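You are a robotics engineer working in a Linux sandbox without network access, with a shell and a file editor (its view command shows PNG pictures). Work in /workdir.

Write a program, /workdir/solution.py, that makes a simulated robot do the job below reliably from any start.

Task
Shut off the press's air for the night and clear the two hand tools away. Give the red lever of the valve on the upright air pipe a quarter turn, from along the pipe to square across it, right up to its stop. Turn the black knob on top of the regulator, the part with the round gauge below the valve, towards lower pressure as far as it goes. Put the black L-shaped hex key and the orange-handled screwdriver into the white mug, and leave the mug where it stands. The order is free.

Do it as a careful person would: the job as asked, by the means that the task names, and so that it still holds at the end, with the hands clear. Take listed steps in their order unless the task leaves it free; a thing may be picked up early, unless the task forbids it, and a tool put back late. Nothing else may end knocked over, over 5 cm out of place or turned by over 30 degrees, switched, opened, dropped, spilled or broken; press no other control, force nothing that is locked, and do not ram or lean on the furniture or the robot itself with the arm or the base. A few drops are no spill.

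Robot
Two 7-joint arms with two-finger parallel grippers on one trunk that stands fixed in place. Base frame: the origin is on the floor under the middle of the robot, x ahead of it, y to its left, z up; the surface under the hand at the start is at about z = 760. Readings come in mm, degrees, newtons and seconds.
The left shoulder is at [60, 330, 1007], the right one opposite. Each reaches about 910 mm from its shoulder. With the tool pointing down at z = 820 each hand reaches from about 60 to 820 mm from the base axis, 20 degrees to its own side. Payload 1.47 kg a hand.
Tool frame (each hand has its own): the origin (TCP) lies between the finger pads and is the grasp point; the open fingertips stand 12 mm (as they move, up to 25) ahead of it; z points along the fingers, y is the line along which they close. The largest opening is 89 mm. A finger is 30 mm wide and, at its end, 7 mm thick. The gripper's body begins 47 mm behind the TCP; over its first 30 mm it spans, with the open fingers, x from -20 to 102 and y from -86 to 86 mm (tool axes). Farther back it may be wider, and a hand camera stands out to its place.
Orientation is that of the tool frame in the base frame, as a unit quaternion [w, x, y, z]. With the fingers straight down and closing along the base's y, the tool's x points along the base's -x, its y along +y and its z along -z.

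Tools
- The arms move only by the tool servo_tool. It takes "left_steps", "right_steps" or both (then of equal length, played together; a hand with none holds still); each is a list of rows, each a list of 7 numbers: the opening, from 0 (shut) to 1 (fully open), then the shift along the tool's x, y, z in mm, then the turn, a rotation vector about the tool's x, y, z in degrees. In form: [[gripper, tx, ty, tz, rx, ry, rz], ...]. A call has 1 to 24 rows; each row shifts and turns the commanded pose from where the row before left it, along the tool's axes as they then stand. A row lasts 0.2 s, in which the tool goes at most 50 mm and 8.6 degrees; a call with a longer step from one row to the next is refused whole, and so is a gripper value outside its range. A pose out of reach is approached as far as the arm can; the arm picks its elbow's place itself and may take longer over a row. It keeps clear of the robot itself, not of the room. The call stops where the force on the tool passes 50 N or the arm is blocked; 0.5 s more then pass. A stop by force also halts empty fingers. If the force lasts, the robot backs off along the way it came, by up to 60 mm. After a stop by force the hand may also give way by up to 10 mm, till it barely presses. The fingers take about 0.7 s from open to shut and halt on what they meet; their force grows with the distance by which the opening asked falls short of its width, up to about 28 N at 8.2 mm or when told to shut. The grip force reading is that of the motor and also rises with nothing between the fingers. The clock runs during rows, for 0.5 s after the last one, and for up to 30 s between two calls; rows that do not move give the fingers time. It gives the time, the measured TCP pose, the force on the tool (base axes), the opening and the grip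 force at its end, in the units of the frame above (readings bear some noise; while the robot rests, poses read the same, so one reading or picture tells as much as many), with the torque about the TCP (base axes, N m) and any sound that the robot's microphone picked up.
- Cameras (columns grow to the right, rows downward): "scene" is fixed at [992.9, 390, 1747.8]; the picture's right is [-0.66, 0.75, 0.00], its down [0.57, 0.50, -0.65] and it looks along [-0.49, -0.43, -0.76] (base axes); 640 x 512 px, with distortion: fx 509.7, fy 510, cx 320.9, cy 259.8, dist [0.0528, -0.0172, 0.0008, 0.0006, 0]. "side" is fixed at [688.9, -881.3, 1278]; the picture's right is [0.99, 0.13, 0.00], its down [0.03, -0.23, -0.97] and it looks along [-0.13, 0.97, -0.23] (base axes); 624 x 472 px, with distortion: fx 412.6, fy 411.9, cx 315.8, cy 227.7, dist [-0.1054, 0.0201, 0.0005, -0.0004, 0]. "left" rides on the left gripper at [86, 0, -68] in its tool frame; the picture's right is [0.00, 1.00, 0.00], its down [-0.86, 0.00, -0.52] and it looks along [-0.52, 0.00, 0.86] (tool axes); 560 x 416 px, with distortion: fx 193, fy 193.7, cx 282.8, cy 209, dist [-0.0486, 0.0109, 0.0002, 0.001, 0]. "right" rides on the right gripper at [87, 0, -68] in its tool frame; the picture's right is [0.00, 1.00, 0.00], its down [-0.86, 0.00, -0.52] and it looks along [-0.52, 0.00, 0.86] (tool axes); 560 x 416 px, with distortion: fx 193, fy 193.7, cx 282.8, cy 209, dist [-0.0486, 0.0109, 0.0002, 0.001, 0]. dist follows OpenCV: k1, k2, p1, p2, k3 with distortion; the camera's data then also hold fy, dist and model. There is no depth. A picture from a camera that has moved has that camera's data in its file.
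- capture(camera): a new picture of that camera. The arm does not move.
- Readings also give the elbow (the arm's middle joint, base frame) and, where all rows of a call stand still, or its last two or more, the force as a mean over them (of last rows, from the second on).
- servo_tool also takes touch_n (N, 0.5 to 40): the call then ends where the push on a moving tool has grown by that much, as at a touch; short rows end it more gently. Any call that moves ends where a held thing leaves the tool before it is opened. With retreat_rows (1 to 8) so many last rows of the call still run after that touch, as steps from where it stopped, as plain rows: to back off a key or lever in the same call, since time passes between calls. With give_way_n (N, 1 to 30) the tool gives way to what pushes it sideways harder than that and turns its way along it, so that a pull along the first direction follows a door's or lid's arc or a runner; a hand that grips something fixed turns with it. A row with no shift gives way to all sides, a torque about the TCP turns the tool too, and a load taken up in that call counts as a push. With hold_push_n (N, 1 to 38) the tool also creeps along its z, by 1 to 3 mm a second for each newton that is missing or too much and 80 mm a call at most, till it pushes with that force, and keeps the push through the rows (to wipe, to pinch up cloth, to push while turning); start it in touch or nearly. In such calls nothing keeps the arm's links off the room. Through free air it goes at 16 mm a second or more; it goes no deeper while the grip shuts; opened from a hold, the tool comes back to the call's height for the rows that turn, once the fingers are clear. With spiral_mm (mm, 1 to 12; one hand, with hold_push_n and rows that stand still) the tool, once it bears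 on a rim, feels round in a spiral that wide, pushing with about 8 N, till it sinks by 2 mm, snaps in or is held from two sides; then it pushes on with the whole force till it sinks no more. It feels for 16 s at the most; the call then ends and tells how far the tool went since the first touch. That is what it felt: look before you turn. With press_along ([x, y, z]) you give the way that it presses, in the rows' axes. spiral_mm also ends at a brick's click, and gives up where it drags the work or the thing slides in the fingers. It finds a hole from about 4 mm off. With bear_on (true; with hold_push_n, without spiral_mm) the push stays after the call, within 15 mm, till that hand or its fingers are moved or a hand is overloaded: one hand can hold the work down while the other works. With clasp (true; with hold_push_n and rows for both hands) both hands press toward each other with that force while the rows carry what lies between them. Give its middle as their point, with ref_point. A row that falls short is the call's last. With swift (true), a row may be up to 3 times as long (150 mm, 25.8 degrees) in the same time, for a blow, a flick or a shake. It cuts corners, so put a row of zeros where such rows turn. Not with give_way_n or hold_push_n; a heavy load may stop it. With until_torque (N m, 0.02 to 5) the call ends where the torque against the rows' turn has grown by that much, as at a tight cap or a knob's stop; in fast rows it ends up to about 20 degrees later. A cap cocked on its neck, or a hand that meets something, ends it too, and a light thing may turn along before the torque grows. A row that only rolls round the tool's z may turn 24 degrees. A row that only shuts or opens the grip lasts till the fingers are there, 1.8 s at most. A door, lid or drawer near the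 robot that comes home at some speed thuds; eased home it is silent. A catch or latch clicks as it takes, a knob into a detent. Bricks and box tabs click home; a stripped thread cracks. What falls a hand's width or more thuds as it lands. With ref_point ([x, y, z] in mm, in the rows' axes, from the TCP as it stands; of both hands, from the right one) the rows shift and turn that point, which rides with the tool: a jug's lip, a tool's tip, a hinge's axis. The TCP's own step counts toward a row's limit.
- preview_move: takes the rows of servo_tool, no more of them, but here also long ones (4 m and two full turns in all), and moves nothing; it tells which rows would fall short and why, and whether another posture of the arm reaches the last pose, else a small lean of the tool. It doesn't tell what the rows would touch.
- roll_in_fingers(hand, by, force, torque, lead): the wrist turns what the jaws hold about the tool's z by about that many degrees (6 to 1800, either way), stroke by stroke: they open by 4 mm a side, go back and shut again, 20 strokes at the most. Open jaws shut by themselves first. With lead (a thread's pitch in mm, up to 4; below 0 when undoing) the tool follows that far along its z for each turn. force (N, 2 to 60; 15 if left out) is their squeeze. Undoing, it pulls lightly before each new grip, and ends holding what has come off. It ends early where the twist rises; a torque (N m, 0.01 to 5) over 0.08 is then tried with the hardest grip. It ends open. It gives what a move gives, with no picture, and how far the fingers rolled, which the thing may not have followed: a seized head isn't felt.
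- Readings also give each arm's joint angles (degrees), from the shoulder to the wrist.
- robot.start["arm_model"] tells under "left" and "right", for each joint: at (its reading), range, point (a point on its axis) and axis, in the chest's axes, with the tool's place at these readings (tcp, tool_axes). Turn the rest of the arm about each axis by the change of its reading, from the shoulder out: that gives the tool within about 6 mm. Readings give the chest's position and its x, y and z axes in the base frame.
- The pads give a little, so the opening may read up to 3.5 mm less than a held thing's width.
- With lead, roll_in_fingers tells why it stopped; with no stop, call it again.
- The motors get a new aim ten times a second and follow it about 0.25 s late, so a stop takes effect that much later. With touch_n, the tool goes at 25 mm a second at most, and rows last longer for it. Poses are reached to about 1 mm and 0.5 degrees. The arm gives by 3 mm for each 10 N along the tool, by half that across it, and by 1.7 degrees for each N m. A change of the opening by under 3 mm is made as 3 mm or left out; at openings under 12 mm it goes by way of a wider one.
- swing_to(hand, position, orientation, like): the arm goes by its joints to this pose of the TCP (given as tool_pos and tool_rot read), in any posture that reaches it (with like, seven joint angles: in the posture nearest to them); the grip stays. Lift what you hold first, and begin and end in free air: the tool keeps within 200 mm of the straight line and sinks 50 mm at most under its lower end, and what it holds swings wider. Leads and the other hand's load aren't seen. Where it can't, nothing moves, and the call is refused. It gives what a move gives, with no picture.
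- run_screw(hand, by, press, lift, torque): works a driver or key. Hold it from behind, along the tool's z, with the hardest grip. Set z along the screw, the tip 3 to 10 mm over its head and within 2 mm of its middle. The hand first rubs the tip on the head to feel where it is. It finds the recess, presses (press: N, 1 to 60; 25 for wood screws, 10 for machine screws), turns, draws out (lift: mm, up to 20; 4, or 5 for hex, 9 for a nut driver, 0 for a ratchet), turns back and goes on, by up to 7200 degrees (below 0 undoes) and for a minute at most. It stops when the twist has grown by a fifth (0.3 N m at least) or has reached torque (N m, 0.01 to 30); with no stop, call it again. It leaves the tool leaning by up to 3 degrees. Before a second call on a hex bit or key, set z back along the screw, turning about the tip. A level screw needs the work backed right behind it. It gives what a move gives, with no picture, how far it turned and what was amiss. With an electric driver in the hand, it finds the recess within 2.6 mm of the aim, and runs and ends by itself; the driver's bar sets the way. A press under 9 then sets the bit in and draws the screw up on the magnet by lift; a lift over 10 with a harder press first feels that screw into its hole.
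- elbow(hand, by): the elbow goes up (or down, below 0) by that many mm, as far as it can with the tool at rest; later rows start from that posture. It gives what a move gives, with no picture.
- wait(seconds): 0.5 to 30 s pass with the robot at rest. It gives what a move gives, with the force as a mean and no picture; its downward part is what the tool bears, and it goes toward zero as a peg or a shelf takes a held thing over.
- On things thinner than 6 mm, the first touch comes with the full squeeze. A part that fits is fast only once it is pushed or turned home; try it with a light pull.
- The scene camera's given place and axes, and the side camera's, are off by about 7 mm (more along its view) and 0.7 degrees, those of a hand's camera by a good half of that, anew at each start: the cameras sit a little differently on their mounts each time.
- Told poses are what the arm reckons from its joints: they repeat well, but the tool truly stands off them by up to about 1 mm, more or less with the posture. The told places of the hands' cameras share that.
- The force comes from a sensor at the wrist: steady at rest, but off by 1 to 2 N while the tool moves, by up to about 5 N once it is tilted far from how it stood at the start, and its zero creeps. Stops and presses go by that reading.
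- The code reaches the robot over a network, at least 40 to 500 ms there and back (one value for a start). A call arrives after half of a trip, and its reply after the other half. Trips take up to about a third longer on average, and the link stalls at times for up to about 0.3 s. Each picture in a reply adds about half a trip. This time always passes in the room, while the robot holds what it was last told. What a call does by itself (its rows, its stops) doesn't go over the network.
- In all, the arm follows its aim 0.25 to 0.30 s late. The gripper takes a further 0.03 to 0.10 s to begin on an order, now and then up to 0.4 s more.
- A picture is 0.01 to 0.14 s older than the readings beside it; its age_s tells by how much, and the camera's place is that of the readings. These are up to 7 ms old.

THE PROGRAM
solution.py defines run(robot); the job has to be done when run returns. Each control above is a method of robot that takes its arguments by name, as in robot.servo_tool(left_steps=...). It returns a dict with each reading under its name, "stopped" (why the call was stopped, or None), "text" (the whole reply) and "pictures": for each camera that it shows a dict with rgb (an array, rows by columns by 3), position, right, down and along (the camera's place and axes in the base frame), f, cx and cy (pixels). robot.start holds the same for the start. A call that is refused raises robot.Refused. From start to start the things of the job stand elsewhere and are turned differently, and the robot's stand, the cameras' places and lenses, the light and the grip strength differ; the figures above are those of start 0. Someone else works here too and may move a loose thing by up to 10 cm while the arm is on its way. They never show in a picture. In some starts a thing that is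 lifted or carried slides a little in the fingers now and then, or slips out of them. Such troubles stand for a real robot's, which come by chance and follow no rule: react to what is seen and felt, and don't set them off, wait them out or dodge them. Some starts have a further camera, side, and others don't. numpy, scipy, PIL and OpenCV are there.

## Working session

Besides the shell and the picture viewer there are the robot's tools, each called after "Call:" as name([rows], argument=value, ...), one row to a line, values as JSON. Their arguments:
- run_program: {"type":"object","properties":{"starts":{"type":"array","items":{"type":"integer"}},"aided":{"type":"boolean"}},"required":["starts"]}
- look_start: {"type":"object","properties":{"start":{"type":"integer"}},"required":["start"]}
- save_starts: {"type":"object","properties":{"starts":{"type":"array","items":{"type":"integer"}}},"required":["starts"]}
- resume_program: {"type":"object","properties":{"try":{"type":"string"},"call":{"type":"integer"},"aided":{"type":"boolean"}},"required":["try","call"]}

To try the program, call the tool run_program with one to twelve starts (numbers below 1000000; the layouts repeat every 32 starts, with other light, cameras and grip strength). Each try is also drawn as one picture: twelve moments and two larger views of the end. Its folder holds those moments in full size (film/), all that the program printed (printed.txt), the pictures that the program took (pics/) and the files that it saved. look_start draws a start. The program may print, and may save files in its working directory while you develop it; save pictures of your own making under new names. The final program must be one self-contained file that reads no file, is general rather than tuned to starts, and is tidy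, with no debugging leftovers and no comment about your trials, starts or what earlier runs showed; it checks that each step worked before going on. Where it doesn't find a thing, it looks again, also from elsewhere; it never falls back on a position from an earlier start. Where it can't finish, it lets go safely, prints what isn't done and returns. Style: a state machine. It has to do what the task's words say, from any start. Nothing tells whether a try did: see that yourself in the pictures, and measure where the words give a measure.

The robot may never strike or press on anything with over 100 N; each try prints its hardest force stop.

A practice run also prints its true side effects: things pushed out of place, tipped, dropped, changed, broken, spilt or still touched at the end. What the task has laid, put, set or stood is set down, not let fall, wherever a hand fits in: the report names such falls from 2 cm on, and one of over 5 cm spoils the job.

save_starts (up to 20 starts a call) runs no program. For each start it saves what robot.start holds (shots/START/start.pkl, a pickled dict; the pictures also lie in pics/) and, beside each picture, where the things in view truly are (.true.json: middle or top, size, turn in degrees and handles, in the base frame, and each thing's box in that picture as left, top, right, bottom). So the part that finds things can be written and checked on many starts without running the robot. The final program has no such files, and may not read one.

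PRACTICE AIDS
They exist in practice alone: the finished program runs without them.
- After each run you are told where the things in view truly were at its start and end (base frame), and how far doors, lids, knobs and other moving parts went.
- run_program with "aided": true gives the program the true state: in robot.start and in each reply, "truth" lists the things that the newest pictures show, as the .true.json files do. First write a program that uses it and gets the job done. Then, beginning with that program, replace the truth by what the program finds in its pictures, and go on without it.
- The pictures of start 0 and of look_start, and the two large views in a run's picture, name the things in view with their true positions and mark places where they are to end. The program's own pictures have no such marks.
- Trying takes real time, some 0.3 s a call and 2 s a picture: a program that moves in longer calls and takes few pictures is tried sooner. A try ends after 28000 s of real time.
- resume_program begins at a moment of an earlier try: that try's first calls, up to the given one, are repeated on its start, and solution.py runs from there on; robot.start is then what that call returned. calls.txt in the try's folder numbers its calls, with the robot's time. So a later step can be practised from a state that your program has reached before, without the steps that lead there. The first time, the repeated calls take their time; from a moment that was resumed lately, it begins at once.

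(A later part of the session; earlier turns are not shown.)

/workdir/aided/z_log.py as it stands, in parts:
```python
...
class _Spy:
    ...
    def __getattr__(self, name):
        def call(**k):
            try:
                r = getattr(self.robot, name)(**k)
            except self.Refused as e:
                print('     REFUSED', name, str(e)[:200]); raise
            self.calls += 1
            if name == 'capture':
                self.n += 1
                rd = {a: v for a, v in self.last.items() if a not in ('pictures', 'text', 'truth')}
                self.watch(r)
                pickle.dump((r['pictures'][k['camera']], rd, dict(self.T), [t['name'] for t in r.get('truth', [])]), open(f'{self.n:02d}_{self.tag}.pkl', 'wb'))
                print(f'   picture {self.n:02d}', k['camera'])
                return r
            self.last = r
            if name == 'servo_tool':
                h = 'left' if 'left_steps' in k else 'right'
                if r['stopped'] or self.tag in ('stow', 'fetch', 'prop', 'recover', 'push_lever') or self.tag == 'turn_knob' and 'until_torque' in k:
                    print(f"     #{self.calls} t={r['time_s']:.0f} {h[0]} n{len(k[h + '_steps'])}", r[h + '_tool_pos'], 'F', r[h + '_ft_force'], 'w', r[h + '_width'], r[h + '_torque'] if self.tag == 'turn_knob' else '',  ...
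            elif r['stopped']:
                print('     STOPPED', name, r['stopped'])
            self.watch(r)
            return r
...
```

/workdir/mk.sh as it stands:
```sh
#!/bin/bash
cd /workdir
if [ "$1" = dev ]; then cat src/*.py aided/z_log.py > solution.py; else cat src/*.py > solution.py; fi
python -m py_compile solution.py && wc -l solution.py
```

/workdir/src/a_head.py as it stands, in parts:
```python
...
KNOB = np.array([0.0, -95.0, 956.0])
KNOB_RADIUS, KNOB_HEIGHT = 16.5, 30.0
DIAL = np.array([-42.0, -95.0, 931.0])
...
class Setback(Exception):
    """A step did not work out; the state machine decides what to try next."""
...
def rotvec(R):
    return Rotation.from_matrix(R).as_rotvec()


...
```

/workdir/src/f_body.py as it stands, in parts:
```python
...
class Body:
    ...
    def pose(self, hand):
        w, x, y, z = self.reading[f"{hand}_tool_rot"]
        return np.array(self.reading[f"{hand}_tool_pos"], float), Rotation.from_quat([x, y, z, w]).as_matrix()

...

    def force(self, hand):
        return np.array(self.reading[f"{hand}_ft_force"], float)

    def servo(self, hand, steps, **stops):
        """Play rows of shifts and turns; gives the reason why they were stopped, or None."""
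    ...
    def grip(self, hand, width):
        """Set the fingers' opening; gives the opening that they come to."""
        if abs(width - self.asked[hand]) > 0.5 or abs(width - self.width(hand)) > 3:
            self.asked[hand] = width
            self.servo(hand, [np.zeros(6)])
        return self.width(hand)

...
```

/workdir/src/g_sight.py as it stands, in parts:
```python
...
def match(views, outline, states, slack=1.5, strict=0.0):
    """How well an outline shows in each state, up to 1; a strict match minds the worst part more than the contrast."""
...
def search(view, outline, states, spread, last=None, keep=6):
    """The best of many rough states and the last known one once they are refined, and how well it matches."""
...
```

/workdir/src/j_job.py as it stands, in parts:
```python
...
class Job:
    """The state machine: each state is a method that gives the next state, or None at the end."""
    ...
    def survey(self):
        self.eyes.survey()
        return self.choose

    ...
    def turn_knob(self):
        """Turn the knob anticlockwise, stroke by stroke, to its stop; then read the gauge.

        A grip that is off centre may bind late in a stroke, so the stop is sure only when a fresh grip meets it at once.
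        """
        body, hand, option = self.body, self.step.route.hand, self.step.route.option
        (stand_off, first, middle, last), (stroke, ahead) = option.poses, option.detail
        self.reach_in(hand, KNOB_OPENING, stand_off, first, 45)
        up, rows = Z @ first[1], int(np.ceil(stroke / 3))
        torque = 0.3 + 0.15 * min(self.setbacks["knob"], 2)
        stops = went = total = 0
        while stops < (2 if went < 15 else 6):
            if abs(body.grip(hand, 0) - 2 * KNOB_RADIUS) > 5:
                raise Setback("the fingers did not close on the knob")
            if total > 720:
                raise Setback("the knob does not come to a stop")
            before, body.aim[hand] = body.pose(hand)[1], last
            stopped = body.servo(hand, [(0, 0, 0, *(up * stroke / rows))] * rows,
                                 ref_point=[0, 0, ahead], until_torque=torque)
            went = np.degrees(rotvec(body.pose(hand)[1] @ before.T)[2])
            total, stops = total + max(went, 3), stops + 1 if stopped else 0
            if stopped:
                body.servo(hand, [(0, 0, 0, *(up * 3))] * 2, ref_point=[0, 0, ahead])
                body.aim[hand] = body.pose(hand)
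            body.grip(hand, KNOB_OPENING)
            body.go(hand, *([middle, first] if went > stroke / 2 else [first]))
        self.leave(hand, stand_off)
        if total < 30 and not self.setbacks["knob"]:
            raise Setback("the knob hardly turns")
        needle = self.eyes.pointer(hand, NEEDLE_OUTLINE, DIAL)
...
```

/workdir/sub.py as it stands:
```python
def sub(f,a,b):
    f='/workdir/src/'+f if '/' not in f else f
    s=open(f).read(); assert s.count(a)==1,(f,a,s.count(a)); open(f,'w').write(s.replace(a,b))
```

```bash
cd /workdir; python - <<'EOF'
import re,glob,numpy as np
for d in sorted(glob.glob('runs/02[3459]_*')):
    t=open(d+'/printed.txt').read()
    L=[l for l in t.splitlines() if re.match(r'\s+#\d+ t=\d+ [lr] n\d+ .* w [\d.]+ \[',l)]
    z=[(float(re.search(r'w [\d.]+ \[[^,]+, [^,]+, ([^\]]+)\]',l).group(1)), (re.search(r'row (\d+)',l) or [0,''])[1]) for l in L]
    print(d[5:], ' '.join(f'{a:.2f}' if not b else f'<{b}>' for a,b in z), re.findall(r'find_pointer \[([\d.-]+)',t)[:3])
EOF
python - <<'EOF'
import pickle,glob
import numpy as np
print([ (f.split('/')[-2], ) for f in glob.glob('/workdir/shots/*/start.pkl')][:3])
EOF
```

```text
023_start107  ['133.45', '-0.81', '90.13']
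023_start110  ['66.13', '131.43', '-0.58']
023_start112  ['130.33', '-0.26', '89.61']
023_start113  ['131.77', '-0.47', '90.02']
023_start114  ['128.78', '-0.43', '90.02']
023_start115  ['132.29', '0.03', '89.62']
023_start116  ['131.46', '-0.35', '89.7']
023_start117  ['130.35', '-0.44', '89.54']
023_start118  ['132.26', '0.69', '90.2']
023_start119  ['132.23', '-0.25', '89.99']
024_start120 -0.11 -0.14 0.00 -0.02 -0.11 <7> <2> ['128.81', '-0.31', '89.84']
024_start121 -0.38 -0.38 <13> -0.21 -0.33 <5> <2> ['130.23', '-0.47', '89.55']
024_start122 -0.37 -0.34 -0.35 -0.29 -0.14 <7> <2> ['131.53', '0.31', '89.66']
024_start123 -0.18 0.02 0.05 -0.05 0.05 <10> <7> <3> ['130.65', '0.09', '90.23']
024_start124 -0.07 0.04 -0.03 -0.13 0.04 <8> <2> ['127.31', '-0.24', '89.56']
024_start125 -0.06 -0.06 -0.05 -0.07 -0.14 <7> <4> ['130.85', '-0.49', '89.68']
024_start126 -0.25 -0.48 -0.33 -0.49 -0.47 <9> <2> ['131.63', '0.14', '90.33']
024_start127 0.06 0.05 0.23 <17> <3> ['133.19', '0.01', '89.8']
024_start128 -0.44 -0.25 -0.14 <14> <2> ['-116.13', '130.7', '-0.81']
024_start129 -0.14 -0.09 -0.08 -0.13 -0.11 <5> <2> ['130.45', '-0.35', '89.06']
024_start130 -0.04 0.04 -0.03 0.08 -0.08 <9> <2> ['132.88', '0.47', '89.24']
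024_start131 -0.12 -0.04 -0.21 0.05 0.03 <6> <2> ['129.94', '-0.05', '89.76']
025_start200 0.13 0.05 0.17 0.08 0.05 <8> <2> ['132.47', '0.17', '90.09']
025_start201 0.08 0.11 0.09 0.03 0.04 <7> <5> ['131.23', '-0.12', '89.97']
025_start202 -0.15 -0.19 -0.15 -0.19 -0.18 <8> <2> ['-118.49', '132.63', '0.3']
025_start203 0.00 -0.04 -0.09 <15> <2> ['128.55', '0.26', '89.54']
025_start204 -0.01 -0.05 -0.02 0.24 -0.05 <8> <2> ['132.32', '-0.44', '89.34']
025_start205 -0.31 -0.21 -0.23 -0.34 -0.28 <7> <7> ['131.21', '-0.08', '89.87']
025_start206 -0.20 -0.08 -0.09 -0.14 -0.11 <7> <2> ['130.32', '0.1', '89.95']
025_start207 0.15 0.23 0.12 0.14 0.18 <8> <2> ['130.46', '-0.08', '89.96']
025_start208 -0.20 -0.21 -0.07 -0.17 -0.08 <8> <2> ['132.35', '0.3', '89.24']
025_start209 -0.11 -0.13 0.19 0.12 0.10 <7> <3> ['131.22', '-0.46', '89.47']
025_start210 -0.07 -0.19 -0.05 -0.13 -0.19 <8> <2> ['131.29', '-0.05', '89.57']
025_start211 -0.20 -0.18 -0.20 -0.17 -0.18 <7> <2> ['131.81', '-0.13', '89.87']
029_start139 -0.21 -0.14 -0.10 <18> <2> ['133.59', '0.8', '90.14']
029_start150 <8> <9> <5> <10> <11> <9> <12> <2> ['53.75', '132.38', '0.09']
029_start151 -0.26 -0.26 -0.21 -0.07 -0.26 <8> <2> ['131.64', '0.18', '89.87']
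029_start153 -0.15 -0.21 -0.14 -0.18 -0.16 <6> <2> ['129.56', '0.02', '90.0']
029_start154 -0.21 -0.14 -0.19 -0.12 -0.17 <8> <2> ['129.67', '0.0', '89.44']
029_start159 -0.15 -0.14 -0.19 -0.19 -0.14 <4> <2> ['132.38', '-0.09', '89.75']
029_start161 0.09 -0.14 -0.06 0.09 -0.07 <7> <6> ['130.92', '0.16', '89.8']
029_start171 -0.23 -0.13 -0.11 <16> <2> ['130.24', '-0.4', '89.59']
029_start185 -0.16 -0.14 -0.19 -0.19 -0.25 <11> <2> ['131.12', '0.23', '89.62']
029_start186 -0.09 -0.07 -0.05 -0.18 -0.26 <9> <2> ['132.7', '-0.23', '89.62']
029_start203 -0.14 0.02 -0.12 <18> <2> ['129.08', '-0.07', '89.16']
029_start235 -0.06 0.13 -0.12 <18> <2> ['131.73', '0.31', '90.12']
[('3',), ('23',), ('8',)]
```

```bash
cd /workdir; python - <<'EOF'
from sub import sub
sub('f_body.py', '''    def force(self, hand):
        return np.array(self.reading[f"{hand}_ft_force"], float)
''', '''    def twist(self, hand):
        """The torque on the hand about the upright."""
        return float(self.reading[f"{hand}_torque"][2])
''')
sub('j_job.py', '''        A grip that is off centre may bind late in a stroke, so the stop is sure only when a fresh grip meets it at once.
        """''', '''        A stroke may also bind on its way, and a weak grip may slip at the stop. So the stop is sure when two fresh
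        grips running meet it at once, or when the fingers have gone much farther than the knob can.
        """''')
sub('j_job.py', '''        torque = 0.3 + 0.15 * min(self.setbacks["knob"], 2)
        stops = went = total = 0
        while stops < (2 if went < 15 else 6):
            if abs(body.grip(hand, 0) - 2 * KNOB_RADIUS) > 5:
                raise Setback("the fingers did not close on the knob")
            if total > 720:
                raise Setback("the knob does not come to a stop")
            before, body.aim[hand] = body.pose(hand)[1], last
            stopped = body.servo(hand, [(0, 0, 0, *(up * stroke / rows))] * rows,
                                 ref_point=[0, 0, ahead], until_torque=torque)
            went = np.degrees(rotvec(body.pose(hand)[1] @ before.T)[2])
            total, stops = total + max(went, 3), stops + 1 if stopped else 0
''', '''        torque = 0.35 + 0.1 * min(self.setbacks["knob"], 2)
        met = total = 0
        while met < 2 and total < 1.3 * KNOB_TRAVEL:
            unloaded = body.twist(hand)
            if abs(body.grip(hand, 0) - 2 * KNOB_RADIUS) > 5:
                raise Setback("the fingers did not close on the knob")
            before, body.aim[hand] = body.pose(hand)[1], last
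            stopped = body.servo(hand, [(0, 0, 0, *(up * stroke / rows))] * rows, ref_point=[0, 0, ahead],
                                 until_torque=max(0.2, torque + body.twist(hand) - unloaded))
            went = np.degrees(rotvec(body.pose(hand)[1] @ before.T)[2])
            total, met = total + max(went, 3), met + 1 if stopped and went < 12 else 0
''')
sub('a_head.py', 'KNOB_RADIUS, KNOB_HEIGHT = 16.5, 30.0', 'KNOB_RADIUS, KNOB_HEIGHT, KNOB_TRAVEL = 16.5, 30.0, 320.0')
EOF
grep -n "\.force(" src/*.py aided/z_log.py
sed -i "s/r\[h + '_torque'\] if self.tag == 'turn_knob' else ''/(r[h + '_torque'], round(k.get('until_torque', 0), 2)) if self.tag == 'turn_knob' else ''/" aided/z_log.py
./mk.sh dev; cat >> solution.py <<'EOF'
Job.GOALS = {"knob": "knob"}
Job.survey = lambda self: self.choose
Job.survey.__name__ = 'survey'
_loc = Job.locate
def locate(self):
    nxt = _loc(self)
    self.eyes.survey()
    return nxt
Job.locate = locate
EOF
grep -vE "^\s+#[0-9]+ t=|picture|camera_offset|find " runs/029_start185/printed.txt | cut -c1-170 | sed -n 1,120p
```

```text
1884 solution.py
        true hex key [621.0, -80.0, 762.0] 109.0 0
        true mug [348.0, -75.0, 807.0] -32.0 0
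        true cross screwdriver [816.0, -189.0, 775.0] 53.0 0
#0 t=0 cpu=0 LOCATE 
   find_fitting [[895.44, 0.65, 0.0, 0.57, 0.0, 0.0], 0.8100000023841858]
   find_fitting [[901.06, -0.29, 0.0, -1.21, 0.0, 0.0], 0.8500000238418579]
   fitting [901.   -0.3  -1.1  -0. ] err [ 1.  -0.3 -1.1  0. ]
#18 t=23 cpu=2 SURVEY 
   fitting [900.   -0.2  -0.4  -0. ] err [-0.  -0.2 -0.4  0. ]
   noted mug [334.8 -63.8 -33.   -0. ] err [ 2.5  1.4 -1.   0. ]
   noted mug [335.1 -63.9 -33.   -0. ] err [ 2.8  1.3 -1.   0. ]
   orange_in_mug [0.0]
   streak_in_mug [144, 0.05999999865889549]
   fitting [899.7   0.   -0.3  -0. ] err [-0.3  0.  -0.3  0. ]
   noted screwdriver [ 816.1 -189.9 -127.6   -4.2] err [ 0.1 -0.9 -0.6  0. ]
   noted hex key [640.5 -72.  109.1  -0. ] err [5.  3.  0.1 0. ]
#32 t=50 cpu=8 CHOOSE 
#32 t=50 cpu=9 APPROACH knob turn_knob None right n4 cost 5.2
   fitting [900.6   0.5  -0.2  -0. ] err [ 0.6  0.5 -0.2  0. ]
   find_pointer [None, 0.0]
#39 t=61 cpu=10 TURN_KNOB knob turn_knob None right n4 cost 4.7
   fitting [900.    0.6   0.1  -0. ] err [0.  0.6 0.1 0. ]
   find_pointer [131.12, 0.949999988079071]
#79 t=127 cpu=10 CHOOSE 
#79 t=127 cpu=11 APPROACH valve push_lever None left n10 cost 3.8
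   fitting [900.8   0.9  -0.1  -0. ] err [ 0.8  0.9 -0.1  0. ]
   find_pointer [0.23, 1.0]
#93 t=149 cpu=12 PUSH_LEVER valve push_lever None left n10 cost 2.8
   find_pointer [89.62, 0.9900000095367432]
#111 t=172 cpu=13 CHOOSE 
#111 t=172 cpu=15 APPROACH hex key fetch screwdriver right n7 cost 5.7
   noted screwdriver [ 816.  -189.2 -127.2   -4.2] err [-0.  -0.2 -0.2  0. ]
   noted hex key [631.8 -73.2 109.5  -0. ] err [-3.7  1.8  0.5  0. ]
#118 t=188 cpu=16 FETCH hex key fetch screwdriver right n7 cost 5.2
Setback in 'fetch': the fingers met something on their way in.
#121 t=196 cpu=16 RECOVER 
#122 t=197 cpu=16 SURVEY 
   noted mug [334.7 -63.9 -33.   -0. ] err [ 2.4  1.3 -1.   0. ]
   orange_in_mug [0.0]
   streak_in_mug [152, 0.05999999865889549]
   noted screwdriver [ 820.5 -188.4 -128.8   -4.2] err [ 4.5  0.6 -1.8  0. ]
   noted hex key [636.8 -72.4 109.3  -0. ] err [1.3 2.6 0.3 0. ]
#130 t=209 cpu=19 CHOOSE 
#130 t=209 cpu=21 APPROACH hex key fetch hex key right n7 cost 2.7
   noted hex key [634.5 -74.7 109.5  -0. ] err [-1.   0.3  0.5  0. ]
#136 t=222 cpu=22 FETCH hex key fetch hex key right n7 cost 2.2
        true hex key [565.0, -175.0, 763.0] 110.0 0
   noted hex key [ 578.8 -169.8  110.    -0. ] err [-0.6 -0.   0.   0. ]
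#147 t=240 cpu=23 CHOOSE 
#147 t=240 cpu=26 APPROACH hex key fetch screwdriver right n7 cost 8.0
   noted screwdriver [ 815.7 -189.4 -127.3   -4.2] err [-0.3 -0.4 -0.3  0. ]
#151 t=248 cpu=27 FETCH hex key fetch screwdriver right n7 cost 7.1
        true cross screwdriver [808.0, -180.0, 776.0] 35.0 31
        true cross screwdriver [631.0, -217.0, 777.0] 34.0 32
   noted screwdriver [ 629.4 -217.  -148.5   -4.2] err [ 0.4 -3.  -2.5  0. ]
#162 t=267 cpu=28 CHOOSE 
#162 t=267 cpu=34 APPROACH hex key prop hex key right n9 cost 1.7
   noted screwdriver [ 632.2 -220.7 -151.7   -4.2] err [ 3.2 -6.7 -5.7  0. ]
   noted hex key [ 579.4 -169.9  110.    -0. ] err [ 0.  -0.1  0.   0. ]
#165 t=277 cpu=35 PROP hex key prop hex key right n9 cost 1.1
        true hex key [652.0, -201.0, 774.0] 118.0 12
   noted screwdriver [ 630.5 -220.  -148.2   -4.2] err [ 0.5 -6.  -2.2  0. ]
   noted hex key [ 666.4 -194.3  118.4   13.1] err [-0.1 -0.5  0.4 -1.5]
#176 t=295 cpu=37 CHOOSE 
#176 t=295 cpu=47 APPROACH hex key fetch hex key right n7 cost 1.6
   noted screwdriver [ 629.1 -218.2 -148.3   -4.2] err [-0.9 -4.2 -2.3  0. ]
   noted hex key [ 665.2 -194.4  118.1   13.6] err [-1.3 -0.5  0.1 -1.1]
#179 t=310 cpu=49 FETCH hex key fetch hex key right n7 cost 1.3
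        true hex key [544.0, -177.0, 775.0] 118.0 16
        true hex key [546.0, -179.0, 762.0] 119.0 0
   noted screwdriver [ 632.2 -218.2 -148.    -4.2] err [ 2.2 -4.2 -2.   0. ]
   noted hex key [ 558.  -171.8  118.5   -0. ] err [-1.3 -0.3 -0.5  0. ]
#190 t=327 cpu=50 CHOOSE 
#190 t=327 cpu=57 APPROACH hex key prop hex key right n9 cost 1.5
   noted screwdriver [ 632.9 -221.  -149.2   -4.2] err [ 2.9 -7.  -3.2  0. ]
   noted hex key [ 559.1 -172.2  118.3   -0. ] err [-0.3 -0.6 -0.7  0. ]
#193 t=339 cpu=58 PROP hex key prop hex key right n9 cost 1.0
        true hex key [653.0, -205.0, 774.0] 136.0 12
   noted screwdriver [ 632.5 -218.9 -147.9   -4.2] err [ 2.5 -4.9 -1.9  0. ]
   noted hex key [ 664.3 -193.8  135.9   12.8] err [ 0.7 -0.8 -0.1 -1.2]
#204 t=357 cpu=59 CHOOSE 
#204 t=357 cpu=69 APPROACH hex key fetch hex key right n7 cost 2.0
   noted screwdriver [ 630.7 -217.6 -148.4   -4.2] err [ 0.7 -3.6 -2.4  0. ]
   noted hex key [ 663.  -193.9  135.8   13.2] err [-0.6 -0.9 -0.2 -0.8]
#207 t=371 cpu=71 FETCH hex key fetch hex key right n7 cost 1.7
        true hex key [545.0, -179.0, 779.0] 138.0 21
        true hex key [546.0, -183.0, 762.0] 136.0 0
   noted screwdriver [ 633.1 -218.3 -151.5   -4.2] err [ 4.1 -3.3 -3.5  0. ]
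   noted hex key [ 556.5 -171.5  136.3   -0. ] err [-0.2  0.5  0.3  0. ]
#218 t=389 cpu=72 CHOOSE 
#218 t=389 cpu=78 APPROACH hex key prop hex key right n9 cost 1.5
   noted screwdriver [ 634.3 -220.4 -152.7   -4.2] err [ 5.3 -5.4 -4.7  0. ]
   noted hex key [ 557.8 -171.8  136.2   -0. ] err [1.1 0.2 0.2 0. ]
#221 t=400 cpu=80 PROP hex key prop hex key right n9 cost 1.0
        true hex key [654.0, -205.0, 774.0] 132.0 12
   noted screwdriver [ 632.3 -219.8 -150.6   -4.2] err [ 2.3 -4.8 -1.6  0. ]
   noted hex key [ 666.5 -194.8  132.3   12.3] err [ 1.1 -1.   0.3 -1.1]
#232 t=419 cpu=81 CHOOSE 
#232 t=419 cpu=113 APPROACH hex key fetch hex key right n7 cost 2.0
   noted screwdriver [ 630.7 -218.3 -151.    -4.2] err [ 0.7 -3.3 -2.   0. ]
   noted hex key [ 665.2 -194.1  132.2   12.7] err [-0.1 -0.4  0.2 -0.7]
#235 t=452 cpu=114 FETCH hex key fetch hex key right n7 cost 1.6
        true hex key [548.0, -179.0, 776.0] 135.0 17
        true hex key [549.0, -182.0, 762.0] 133.0 0
   noted screwdriver [ 632.2 -219.2 -152.5   -4.2] err [ 2.2 -4.2 -3.5  0. ]
   noted hex key [ 559.4 -171.2  133.    -0. ] err [-0.8  0.4  0.   0. ]
#246 t=469 cpu=115 CHOOSE 
#246 t=469 cpu=122 APPROACH hex key prop hex key right n9 cost 1.5
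   noted screwdriver [ 632.7 -219.9 -156.    -4.2] err [ 2.7 -4.9 -7.   0. ]
   noted hex key [ 560.2 -171.4  133.    -0. ] err [-0.   0.1 -0.   0. ]
#249 t=480 cpu=123 PROP hex key prop hex key right n9 cost 1.0
        true hex key [654.0, -206.0, 775.0] 129.0 12
   noted screwdriver [ 632.5 -219.8 -151.2   -4.2] err [ 2.5 -4.8 -2.2  0. ]
   noted hex key [ 666.8 -196.1  128.9   12.8] err [ 0.9 -0.7 -0.1 -1.2]
#260 t=498 cpu=124 CHOOSE 
#260 t=498 cpu=130 APPROACH hex key stow hex key right n6 cost 6.4
   noted screwdriver [ 630.3 -215.5 -152.    -4.2] err [ 0.3 -0.5 -3.   0. ]
   noted hex key [ 666.  -193.9  129.    13.3] err [ 0.1  1.5  0.  -0.7]
#265 t=510 cpu=132 CHOOSE 
#265 t=510 cpu=165 APPROACH hex key fetch hex key right n7 cost 2.3
```

Call:
run_program(starts=[150,161,205,123,126,207,201,122], aided=true)

```text
start 150: the program ran to its end; ended at 171 s after 101 calls; force stops 0; side effects: none; picture: runs/032_start150/film.png
truly, at the start (base frame, mm): red air valve middle [821.0, 50.0, 1179.0], turned to 0.0 degrees (shut 90.0, open 0.0); pressure knob middle [850.0, -45.0, 971.0], turned to 200.0 degrees (shut 0.0, open 320.0); hex key middle [503.0, 62.0, 762.0], turned -77.0 degrees; mug middle [444.0, -156.0, 807.0], turned -10.0 degrees; cross screwdriver middle [721.0, -166.0, 775.0], turned 51.0 degrees
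truly, at the end (base frame, mm): red air valve middle [821.0, 50.0, 1179.0], turned to 0.0 degrees (shut 90.0, open 0.0); pressure knob middle [850.0, -45.0, 971.0], turned to -0.0 degrees (shut 0.0, open 320.0); hex key middle [503.0, 62.0, 762.0], turned -77.0 degrees; mug middle [444.0, -156.0, 807.0], turned -10.0 degrees; cross screwdriver middle [721.0, -166.0, 775.0], turned 51.0 degrees
truly, parts that move: red air valve turns from 90 (shut) to 0 (open) degrees: 0 at the start, 0 to 0 on the way, 0 at the end; pressure knob turns from 0 (shut) to 320 (open) degrees: 200 at the start, -0 to 200 on the way, -0 at the end; gauge needle turns from 0 (shut) to 270 (open) degrees: 135 at the start, 1.1 to 135 on the way, 1.1 at the end

start 161: the program ran to its end; ended at 181 s after 105 calls; force stops 0; side effects: none; picture: runs/032_start161/film.png
truly, at the start (base frame, mm): red air valve middle [821.0, 50.0, 1179.0], turned to 0.0 degrees (shut 90.0, open 0.0); pressure knob middle [850.0, -45.0, 971.0], turned to 200.0 degrees (shut 0.0, open 320.0); hex key middle [553.0, 134.0, 762.0], turned 70.0 degrees; mug middle [379.0, -103.0, 807.0], turned -153.0 degrees; cross screwdriver middle [676.0, -200.0, 775.0], turned -40.0 degrees
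truly, at the end (base frame, mm): red air valve middle [821.0, 50.0, 1179.0], turned to 0.0 degrees (shut 90.0, open 0.0); pressure knob middle [850.0, -45.0, 971.0], turned to 0.0 degrees (shut 0.0, open 320.0); hex key middle [553.0, 134.0, 762.0], turned 70.0 degrees; mug middle [379.0, -103.0, 807.0], turned -153.0 degrees; cross screwdriver middle [676.0, -200.0, 775.0], turned -40.0 degrees
truly, parts that move: red air valve turns from 90 (shut) to 0 (open) degrees: 0 at the start, 0 to 0 on the way, 0 at the end; pressure knob turns from 0 (shut) to 320 (open) degrees: 200 at the start, -0 to 200 on the way, 0 at the end; gauge needle turns from 0 (shut) to 270 (open) degrees: 135 at the start, 1.1 to 135 on the way, 1.1 at the end

start 205: the program ran to its end; ended at 151 s after 88 calls; force stops 0; side effects: none; picture: runs/032_start205/film.png
truly, at the start (base frame, mm): red air valve middle [821.0, 50.0, 1179.0], turned to 0.0 degrees (shut 90.0, open 0.0); pressure knob middle [850.0, -45.0, 971.0], turned to 200.0 degrees (shut 0.0, open 320.0); hex key middle [661.0, -28.0, 762.0], turned 156.0 degrees; mug middle [315.0, -184.0, 807.0], turned -108.0 degrees; cross screwdriver middle [499.0, -1.0, 775.0], turned 84.0 degrees
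truly, at the end (base frame, mm): red air valve middle [821.0, 50.0, 1179.0], turned to 0.0 degrees (shut 90.0, open 0.0); pressure knob middle [850.0, -45.0, 971.0], turned to 0.0 degrees (shut 0.0, open 320.0); hex key middle [661.0, -28.0, 762.0], turned 156.0 degrees; mug middle [315.0, -184.0, 807.0], turned -108.0 degrees; cross screwdriver middle [499.0, -1.0, 775.0], turned 84.0 degrees
truly, parts that move: red air valve turns from 90 (shut) to 0 (open) degrees: 0 at the start, 0 to 0 on the way, 0 at the end; pressure knob turns from 0 (shut) to 320 (open) degrees: 200 at the start, -0 to 200 on the way, 0 at the end; gauge needle turns from 0 (shut) to 270 (open) degrees: 1.1 at the start, 1.1 to 1.1 on the way, 1.1 at the end

start 123: the program ran to its end; ended at 117 s after 74 calls; force stops 0; side effects: none; picture: runs/032_start123/film.png
truly, at the start (base frame, mm): red air valve middle [821.0, 0.0, 1179.0], turned to 0.0 degrees (shut 90.0, open 0.0); pressure knob middle [850.0, -95.0, 971.0], turned to 200.0 degrees (shut 0.0, open 320.0); hex key middle [413.0, -81.0, 762.0], turned -19.0 degrees; mug middle [396.0, 100.0, 807.0], turned 24.0 degrees; cross screwdriver middle [330.0, -255.0, 775.0], turned 54.0 degrees
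truly, at the end (base frame, mm): red air valve middle [821.0, 0.0, 1179.0], turned to 0.0 degrees (shut 90.0, open 0.0); pressure knob middle [850.0, -95.0, 971.0], turned to -0.0 degrees (shut 0.0, open 320.0); hex key middle [413.0, -81.0, 762.0], turned -19.0 degrees; mug middle [396.0, 100.0, 807.0], turned 24.0 degrees; cross screwdriver middle [330.0, -255.0, 775.0], turned 54.0 degrees
truly, parts that move: red air valve turns from 90 (shut) to 0 (open) degrees: 0 at the start, 0 to 0 on the way, 0 at the end; pressure knob turns from 0 (shut) to 320 (open) degrees: 200 at the start, -0 to 200.1 on the way, -0 at the end; gauge needle turns from 0 (shut) to 270 (open) degrees: 1.1 at the start, 1.1 to 1.1 on the way, 1.1 at the end

start 126: the program ran to its end; ended at 172 s after 96 calls; force stops 0; side effects: none; picture: runs/032_start126/film.png
truly, at the start (base frame, mm): red air valve middle [821.0, 150.0, 1179.0], turned to 0.0 degrees (shut 90.0, open 0.0); pressure knob middle [850.0, 55.0, 971.0], turned to 200.0 degrees (shut 0.0, open 320.0); hex key middle [803.0, 51.0, 762.0], turned -74.0 degrees; mug middle [299.0, -139.0, 807.0], turned -163.0 degrees; cross screwdriver middle [478.0, -9.0, 775.0], turned 122.0 degrees
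truly, at the end (base frame, mm): red air valve middle [821.0, 150.0, 1179.0], turned to 0.0 degrees (shut 90.0, open 0.0); pressure knob middle [850.0, 55.0, 971.0], turned to -0.0 degrees (shut 0.0, open 320.0); hex key middle [803.0, 51.0, 762.0], turned -74.0 degrees; mug middle [299.0, -139.0, 807.0], turned -163.0 degrees; cross screwdriver middle [478.0, -9.0, 775.0], turned 122.0 degrees
truly, parts that move: red air valve turns from 90 (shut) to 0 (open) degrees: 0 at the start, 0 to 0 on the way, 0 at the end; pressure knob turns from 0 (shut) to 320 (open) degrees: 200 at the start, -0 to 200.1 on the way, -0 at the end; gauge needle turns from 0 (shut) to 270 (open) degrees: 1.1 at the start, 1.1 to 1.1 on the way, 1.1 at the end

start 207: the program ran to its end; ended at 193 s after 121 calls; force stops 0; side effects: none; picture: runs/032_start207/film.png
truly, at the start (base frame, mm): red air valve middle [821.0, 100.0, 1179.0], turned to 0.0 degrees (shut 90.0, open 0.0); pressure knob middle [850.0, 5.0, 971.0], turned to 200.0 degrees (shut 0.0, open 320.0); hex key middle [755.0, 48.0, 762.0], turned 132.0 degrees; mug middle [248.0, 25.0, 807.0], turned -90.0 degrees; cross screwdriver middle [478.0, -95.0, 775.0], turned 112.0 degrees
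truly, at the end (base frame, mm): red air valve middle [821.0, 100.0, 1179.0], turned to 0.0 degrees (shut 90.0, open 0.0); pressure knob middle [850.0, 5.0, 971.0], turned to 0.0 degrees (shut 0.0, open 320.0); hex key middle [755.0, 48.0, 762.0], turned 132.0 degrees; mug middle [248.0, 25.0, 807.0], turned -90.0 degrees; cross screwdriver middle [478.0, -95.0, 775.0], turned 112.0 degrees
truly, parts that move: red air valve turns from 90 (shut) to 0 (open) degrees: 0 at the start, 0 to 0 on the way, 0 at the end; pressure knob turns from 0 (shut) to 320 (open) degrees: 200 at the start, -0 to 200 on the way, 0 at the end; gauge needle turns from 0 (shut) to 270 (open) degrees: 1.1 at the start, 1.1 to 1.1 on the way, 1.1 at the end

start 201: the program ran to its end; ended at 125 s after 74 calls; force stops 0; side effects: none; picture: runs/032_start201/film.png
truly, at the start (base frame, mm): red air valve middle [821.0, 50.0, 1179.0], turned to 0.0 degrees (shut 90.0, open 0.0); pressure knob middle [850.0, -45.0, 971.0], turned to 200.0 degrees (shut 0.0, open 320.0); hex key middle [505.0, -280.0, 762.0], turned -51.0 degrees; mug middle [301.0, -140.0, 807.0], turned -96.0 degrees; cross screwdriver middle [405.0, -403.0, 775.0], turned 91.0 degrees
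truly, at the end (base frame, mm): red air valve middle [821.0, 50.0, 1179.0], turned to 0.0 degrees (shut 90.0, open 0.0); pressure knob middle [850.0, -45.0, 971.0], turned to -0.0 degrees (shut 0.0, open 320.0); hex key middle [505.0, -280.0, 762.0], turned -51.0 degrees; mug middle [301.0, -140.0, 807.0], turned -96.0 degrees; cross screwdriver middle [405.0, -403.0, 775.0], turned 91.0 degrees
truly, parts that move: red air valve turns from 90 (shut) to 0 (open) degrees: 0 at the start, 0 to 0 on the way, 0 at the end; pressure knob turns from 0 (shut) to 320 (open) degrees: 200 at the start, -0 to 200 on the way, -0 at the end; gauge needle turns from 0 (shut) to 270 (open) degrees: 1.1 at the start, 1.1 to 1.1 on the way, 1.1 at the end

start 122: the program ran to its end; ended at 161 s after 100 calls; force stops 0; side effects: none; picture: runs/032_start122/film.png
truly, at the start (base frame, mm): red air valve middle [871.0, 200.0, 1179.0], turned to 0.0 degrees (shut 90.0, open 0.0); pressure knob middle [900.0, 105.0, 971.0], turned to 200.0 degrees (shut 0.0, open 320.0); hex key middle [608.0, -5.0, 762.0], turned 43.0 degrees; mug middle [400.0, 90.0, 807.0], turned -114.0 degrees; cross screwdriver middle [799.0, 7.0, 775.0], turned -36.0 degrees
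truly, at the end (base frame, mm): red air valve middle [871.0, 200.0, 1179.0], turned to 0.0 degrees (shut 90.0, open 0.0); pressure knob middle [900.0, 105.0, 971.0], turned to -0.0 degrees (shut 0.0, open 320.0); hex key middle [608.0, -5.0, 762.0], turned 43.0 degrees; mug middle [400.0, 90.0, 807.0], turned -114.0 degrees; cross screwdriver middle [799.0, 7.0, 775.0], turned -36.0 degrees
truly, parts that move: red air valve turns from 90 (shut) to 0 (open) degrees: 0 at the start, 0 to 0 on the way, 0 at the end; pressure knob turns from 0 (shut) to 320 (open) degrees: 200 at the start, 0 to 200 on the way, -0 at the end; gauge needle turns from 0 (shut) to 270 (open) degrees: 135 at the start, 1.1 to 135 on the way, 1.1 at the end
```

```bash
cd /workdir; for d in runs/032*; do echo "== $d"; awk '/TURN_KNOB/{f=1} /CHOOSE|RECOVER/{f=0} f' $d/printed.txt | grep -E "#|Setback|pointer" | cut -c1-135; done
```

```text
== runs/032_start122
#52 t=80 cpu=9 TURN_KNOB knob turn_knob None left n4 cost 4.6
     #57 t=91 l n13 [889.7, 100.2, 980.8] F [-4.5, 0.6, 1.5] w 32.4 ([-0.12, 0.31, -0.29], 0.46)  
     #61 t=99 l n13 [889.0, 100.1, 980.2] F [-2.6, 0.1, 1.5] w 32.8 ([-0.02, 0.25, -0.36], 0.43)  
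     #65 t=107 l n13 [889.3, 100.1, 980.2] F [-0.8, -2.4, 1.6] w 33.1 ([-0.13, 0.11, -0.37], 0.5)  
     #69 t=116 l n13 [889.4, 100.2, 980.4] F [0.3, -3.2, 1.0] w 33.1 ([0.03, 0.38, -0.38], 0.29)  
     #73 t=122 l n13 [888.9, 105.7, 981.1] F [-0.1, -0.5, 1.9] w 32.4 ([-0.08, -0.13, 0.0], 0.2) stopped in row 4 (left hand): the torq
     #78 t=131 l n13 [890.5, 100.8, 980.6] F [-1.8, 2.7, 1.3] w 33.1 ([-0.23, 0.03, -0.17], 0.42) stopped in row 13 (left hand): the to
     #83 t=139 l n13 [889.6, 107.6, 981.0] F [0.4, 0.0, 2.0] w 33.1 ([0.16, 0.2, -0.34], 0.22) stopped in row 2 (left hand): the torque
     #88 t=144 l n13 [888.9, 107.7, 980.0] F [0.2, 0.3, 1.4] w 33.1 ([-0.06, 0.18, 0.04], 0.2) stopped in row 2 (left hand): the torque
   find_pointer [131.78, 0.8899999856948853]
== runs/032_start123
#37 t=53 cpu=7 TURN_KNOB knob turn_knob None right n4 cost 4.3
     #42 t=67 r n18 [841.2, -100.6, 981.3] F [1.4, 3.4, -0.4] w 32.8 ([0.12, 0.06, 0.03], 0.3)  
     #46 t=76 r n18 [841.2, -100.9, 981.3] F [1.3, 3.2, -0.2] w 32.4 ([0.02, 0.1, -0.11], 0.28)  
     #50 t=85 r n18 [840.8, -101.1, 981.3] F [-0.8, 2.3, 0.8] w 33.2 ([-0.13, -0.27, -0.16], 0.3)  
     #54 t=93 r n18 [840.6, -98.7, 981.2] F [0.3, 0.8, 1.3] w 33.2 ([0.1, -0.12, 0.07], 0.22) stopped in row 16 (right hand): the torqu
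     #59 t=99 r n18 [839.8, -91.8, 980.9] F [1.1, 0.5, 0.1] w 33.2 ([0.01, 0.05, -0.17], 0.34) stopped in row 2 (right hand): the torqu
     #64 t=105 r n18 [840.0, -92.0, 981.2] F [2.4, 1.7, 0.2] w 33.2 ([0.1, -0.19, -0.15], 0.55) stopped in row 3 (right hand): the torq
   find_pointer [129.7, 0.8899999856948853]
== runs/032_start126
#35 t=58 cpu=9 TURN_KNOB knob turn_knob None left n4 cost 4.7
     #40 t=70 l n13 [839.9, 50.4, 981.8] F [-3.1, 0.3, -1.0] w 32.3 ([0.03, -0.44, -0.18], 0.32)  
     #44 t=80 l n13 [840.4, 50.7, 983.0] F [-0.2, 2.9, 1.5] w 32.8 ([0.0, -0.25, -0.38], 0.57)  
     #49 t=93 l n13 [839.8, 50.8, 981.4] F [-2.2, -4.3, -0.9] w 33.2 ([0.02, -0.33, -0.37], 0.28)  
     #54 t=104 l n13 [840.1, 50.5, 982.3] F [-1.9, 1.3, -0.7] w 33.2 ([0.16, -0.27, -0.27], 0.2)  
     #58 t=113 l n13 [840.0, 50.8, 982.5] F [-0.8, 1.9, -1.3] w 32.3 ([-0.07, -0.6, -0.12], 0.57)  
     #62 t=121 l n13 [839.7, 54.0, 982.8] F [-1.5, 2.3, -1.4] w 32.8 ([0.03, -0.32, -0.29], 0.34) stopped in row 9 (left hand): the tor
     #68 t=128 l n13 [839.5, 58.0, 982.3] F [-0.9, 1.2, -1.6] w 33.2 ([-0.18, -0.46, -0.28], 0.2) stopped in row 2 (left hand): the tor
     #74 t=139 l n13 [839.1, 54.2, 981.7] F [-3.5, -1.9, -1.6] w 32.8 ([0.34, -0.39, -0.23], 0.45) stopped in row 9 (left hand): the to
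     #79 t=146 l n13 [839.1, 57.8, 982.8] F [-0.3, 3.4, -1.7] w 33.2 ([-0.2, -0.47, -0.44], 0.2) stopped in row 2 (left hand): the torq
     #85 t=154 l n13 [839.4, 58.0, 982.4] F [-0.9, 3.2, -1.7] w 33.2 ([0.05, -0.18, -0.23], 0.36) stopped in row 3 (left hand): the tor
   find_pointer [130.44, 0.7599999904632568]
== runs/032_start150
#40 t=65 cpu=7 TURN_KNOB knob turn_knob None right n4 cost 4.5
     #45 t=78 r n13 [840.2, -48.5, 982.5] F [3.9, -2.8, 2.0] w 32.3 ([0.06, -0.09, 0.09], 0.23) stopped in row 11 (right hand): the tor
     #50 t=86 r n13 [839.9, -48.5, 981.5] F [2.1, -2.3, 0.7] w 32.3 ([-0.04, 0.39, 0.11], 0.22) stopped in row 11 (right hand): the tor
     #55 t=94 r n13 [839.5, -45.5, 981.9] F [2.1, -2.4, 0.8] w 33.3 ([0.17, -0.21, -0.15], 0.29) stopped in row 6 (right hand): the tor
     #60 t=102 r n13 [840.0, -44.9, 981.0] F [1.7, -2.1, 0.4] w 32.3 ([-0.16, -0.19, -0.04], 0.2) stopped in row 5 (right hand): the to
     #65 t=111 r n13 [840.1, -47.9, 982.4] F [2.8, -1.2, 0.5] w 33.3 ([0.08, -0.01, 0.0], 0.43) stopped in row 10 (right hand): the tor
     #70 t=121 r n13 [840.5, -50.4, 983.1] F [-2.1, -3.4, 0.6] w 33.3 ([0.16, 0.05, -0.25], 0.45)  
     #74 t=129 r n13 [839.7, -45.9, 982.3] F [4.9, -1.9, -0.2] w 32.6 ([0.03, 0.25, 0.21], 0.32) stopped in row 7 (right hand): the tor
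     #80 t=139 r n13 [839.8, -46.4, 981.7] F [2.5, -0.2, -0.2] w 32.3 ([0.08, 0.01, 0.03], 0.51) stopped in row 8 (right hand): the tor
     #85 t=146 r n13 [840.4, -42.8, 980.6] F [4.1, -2.2, -0.4] w 33.3 ([0.12, -0.11, 0.15], 0.2) stopped in row 2 (right hand): the tor
     #90 t=153 r n13 [840.2, -42.6, 980.6] F [1.5, -3.1, -0.4] w 33.3 ([0.43, 0.21, -0.06], 0.2) stopped in row 2 (right hand): the tor
   find_pointer [131.23, 0.9200000166893005]
== runs/032_start161
#42 t=68 cpu=7 TURN_KNOB knob turn_knob None right n4 cost 4.2
     #47 t=82 r n13 [840.5, -50.5, 981.1] F [-3.1, -4.0, 0.3] w 33.2 ([0.04, 0.33, -0.08], 0.39)  
     #51 t=92 r n13 [840.6, -50.7, 981.1] F [-2.4, -3.5, 1.8] w 32.5 ([-0.09, 0.55, -0.03], 0.23)  
     #55 t=100 r n13 [840.4, -50.6, 981.3] F [-2.5, -4.5, 1.6] w 32.9 ([0.08, -0.17, -0.03], 0.27)  
     #59 t=109 r n13 [840.7, -50.7, 981.6] F [-4.3, -4.4, 1.1] w 33.2 ([-0.02, 0.36, 0.2], 0.27)  
     #63 t=117 r n13 [840.5, -51.0, 981.3] F [-2.0, -4.2, 2.0] w 32.9 ([-0.04, -0.1, -0.06], 0.46)  
     #67 t=125 r n13 [838.8, -46.4, 981.4] F [0.2, -0.6, 0.3] w 32.5 ([0.04, -0.21, -0.12], 0.33) stopped in row 7 (right hand): the to
     #73 t=135 r n13 [838.9, -46.4, 981.6] F [1.1, -1.2, 0.1] w 32.9 ([-0.02, 0.16, -0.11], 0.46) stopped in row 7 (right hand): the to
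     #78 t=143 r n13 [839.2, -45.9, 981.0] F [1.4, -0.5, 0.5] w 32.5 ([-0.22, 0.06, 0.1], 0.2) stopped in row 5 (right hand): the torqu
     #84 t=151 r n13 [839.2, -46.2, 981.2] F [-0.2, -1.6, 1.5] w 32.5 ([0.1, 0.24, 0.17], 0.38) stopped in row 6 (right hand): the torq
     #90 t=160 r n13 [839.3, -43.7, 981.3] F [-0.8, -1.7, 0.4] w 33.2 ([0.28, -0.15, -0.16], 0.2) stopped in row 2 (right hand): the to
     #95 t=166 r n13 [839.2, -43.7, 980.9] F [0.7, -0.8, 0.8] w 33.2 ([0.37, -0.08, -0.12], 0.2) stopped in row 2 (right hand): the tor
   find_pointer [131.7, 0.800000011920929]
== runs/032_start201
#33 t=48 cpu=8 TURN_KNOB knob turn_knob None right n4 cost 4.2
     #38 t=62 r n13 [839.8, -50.1, 980.8] F [-2.0, -5.6, 0.3] w 33.1 ([0.0, 0.11, 0.06], 0.33)  
     #42 t=71 r n13 [840.7, -49.4, 981.1] F [1.7, -5.2, 0.0] w 32.4 ([0.13, 0.14, 0.06], 0.29)  
     #46 t=79 r n13 [839.9, -50.3, 980.8] F [-0.9, -3.5, 1.0] w 33.1 ([0.01, -0.05, 0.07], 0.45)  
     #50 t=86 r n13 [840.0, -50.3, 980.9] F [-1.5, -4.2, 0.0] w 33.1 ([-0.02, 0.07, 0.04], 0.42)  
     #54 t=96 r n13 [840.6, -50.0, 980.7] F [2.0, -4.9, -0.2] w 32.8 ([0.01, -0.14, -0.02], 0.26)  
     #58 t=103 r n13 [838.9, -45.2, 979.8] F [1.1, -2.9, 0.2] w 32.4 ([-0.03, -0.02, 0.42], 0.2) stopped in row 5 (right hand): the tor
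     #64 t=110 r n13 [839.2, -43.0, 980.2] F [-0.2, -3.2, 0.7] w 33.1 ([-0.19, 0.19, 0.4], 0.2) stopped in row 2 (right hand): the torq
   find_pointer [130.12, 0.9599999785423279]
== runs/032_start205
#42 t=67 cpu=7 TURN_KNOB knob turn_knob None right n4 cost 4.3
     #47 t=78 r n13 [840.1, -46.3, 981.3] F [-0.4, -1.3, -0.9] w 33.2 ([-0.01, -0.05, 0.02], 0.2) stopped in row 4 (right hand): the to
     #52 t=88 r n13 [841.0, -51.2, 980.3] F [-1.7, 4.2, -0.3] w 32.8 ([0.05, -0.33, -0.31], 0.56)  
     #56 t=97 r n13 [840.8, -51.2, 980.7] F [-1.2, 2.7, -0.8] w 33.2 ([0.09, -0.31, -0.09], 0.38)  
     #60 t=105 r n13 [841.0, -51.3, 981.3] F [-4.3, 2.8, 0.2] w 33.2 ([-0.01, 0.16, -0.31], 0.53)  
     #64 t=113 r n13 [840.7, -51.5, 980.8] F [-2.5, 3.2, 0.1] w 32.5 ([-0.1, 0.13, -0.31], 0.51)  
     #68 t=121 r n13 [840.5, -51.2, 981.0] F [-2.0, 2.8, 0.8] w 32.8 ([-0.11, -0.03, -0.31], 0.2)  
     #72 t=127 r n13 [839.8, -45.2, 979.1] F [-1.5, 1.5, 0.7] w 32.8 ([-0.04, -0.38, -0.01], 0.2) stopped in row 3 (right hand): the to
     #77 t=134 r n13 [839.6, -44.7, 982.1] F [-0.6, 0.2, -0.6] w 33.2 ([0.36, -0.16, -0.13], 0.2) stopped in row 2 (right hand): the to
   find_pointer [131.47, 0.9599999785423279]
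== runs/032_start207
#41 t=59 cpu=8 TURN_KNOB knob turn_knob None right n4 cost 4.5
     #46 t=72 r n13 [840.4, -1.4, 980.7] F [-1.3, 0.0, 1.1] w 32.4 ([-0.02, 0.17, 0.18], 0.47)  
     #50 t=80 r n13 [839.6, -1.4, 980.7] F [-1.2, -0.3, 1.3] w 32.7 ([-0.01, 0.24, 0.16], 0.58)  
     #54 t=87 r n13 [839.8, -1.4, 980.3] F [-4.1, -0.7, 0.6] w 33.3 ([-0.07, 0.21, 0.2], 0.2)  
     #58 t=96 r n13 [839.7, -1.5, 980.6] F [-3.0, -1.8, 0.6] w 33.3 ([0.17, -0.28, 0.16], 0.2)  
     #62 t=104 r n13 [839.8, -1.2, 980.4] F [-2.7, -2.3, 0.3] w 32.4 ([0.03, 0.04, 0.14], 0.46)  
     #66 t=111 r n13 [839.1, 1.8, 980.0] F [-1.0, -2.5, 1.2] w 32.4 ([0.06, 0.25, 0.53], 0.38) stopped in row 8 (right hand): the torqu
     #71 t=119 r n13 [839.5, 1.4, 981.1] F [1.5, -0.9, 1.0] w 32.7 ([0.04, -0.24, 0.49], 0.54) stopped in row 9 (right hand): the torqu
     #76 t=127 r n13 [840.3, 5.0, 980.7] F [1.5, -1.1, 1.1] w 33.3 ([0.2, 0.07, 0.46], 0.38) stopped in row 2 (right hand): the torque 
     #81 t=136 r n13 [839.9, -1.3, 980.8] F [2.5, 0.6, 0.8] w 33.3 ([0.05, 0.05, -0.2], 0.52)  
     #85 t=142 r n13 [840.0, 5.2, 981.1] F [1.6, -0.3, 1.2] w 33.3 ([0.18, 0.31, 0.26], 0.22) stopped in row 3 (right hand): the torque
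     #90 t=150 r n13 [838.5, 1.9, 981.4] F [0.7, -1.1, 0.7] w 32.4 ([-0.05, 0.07, 0.47], 0.58) stopped in row 9 (right hand): the torqu
     #95 t=156 r n13 [840.6, 5.1, 980.5] F [1.1, -0.7, 1.0] w 33.3 ([0.25, -0.06, 0.3], 0.23) stopped in row 2 (right hand): the torque
     #100 t=165 r n13 [838.9, 1.6, 981.0] F [-0.8, -0.4, 1.9] w 32.4 ([0.16, 0.17, 0.51], 0.5) stopped in row 9 (right hand): the torqu
     #106 t=173 r n13 [840.6, 5.5, 980.0] F [1.0, -0.9, 1.1] w 33.3 ([0.16, -0.19, 0.27], 0.22) stopped in row 2 (right hand): the torq
     #111 t=179 r n13 [839.4, 5.1, 981.1] F [0.1, -1.5, 1.1] w 33.3 ([0.14, 0.01, 0.41], 0.2) stopped in row 3 (right hand): the torque
   find_pointer [130.94, 0.7400000095367432]
```

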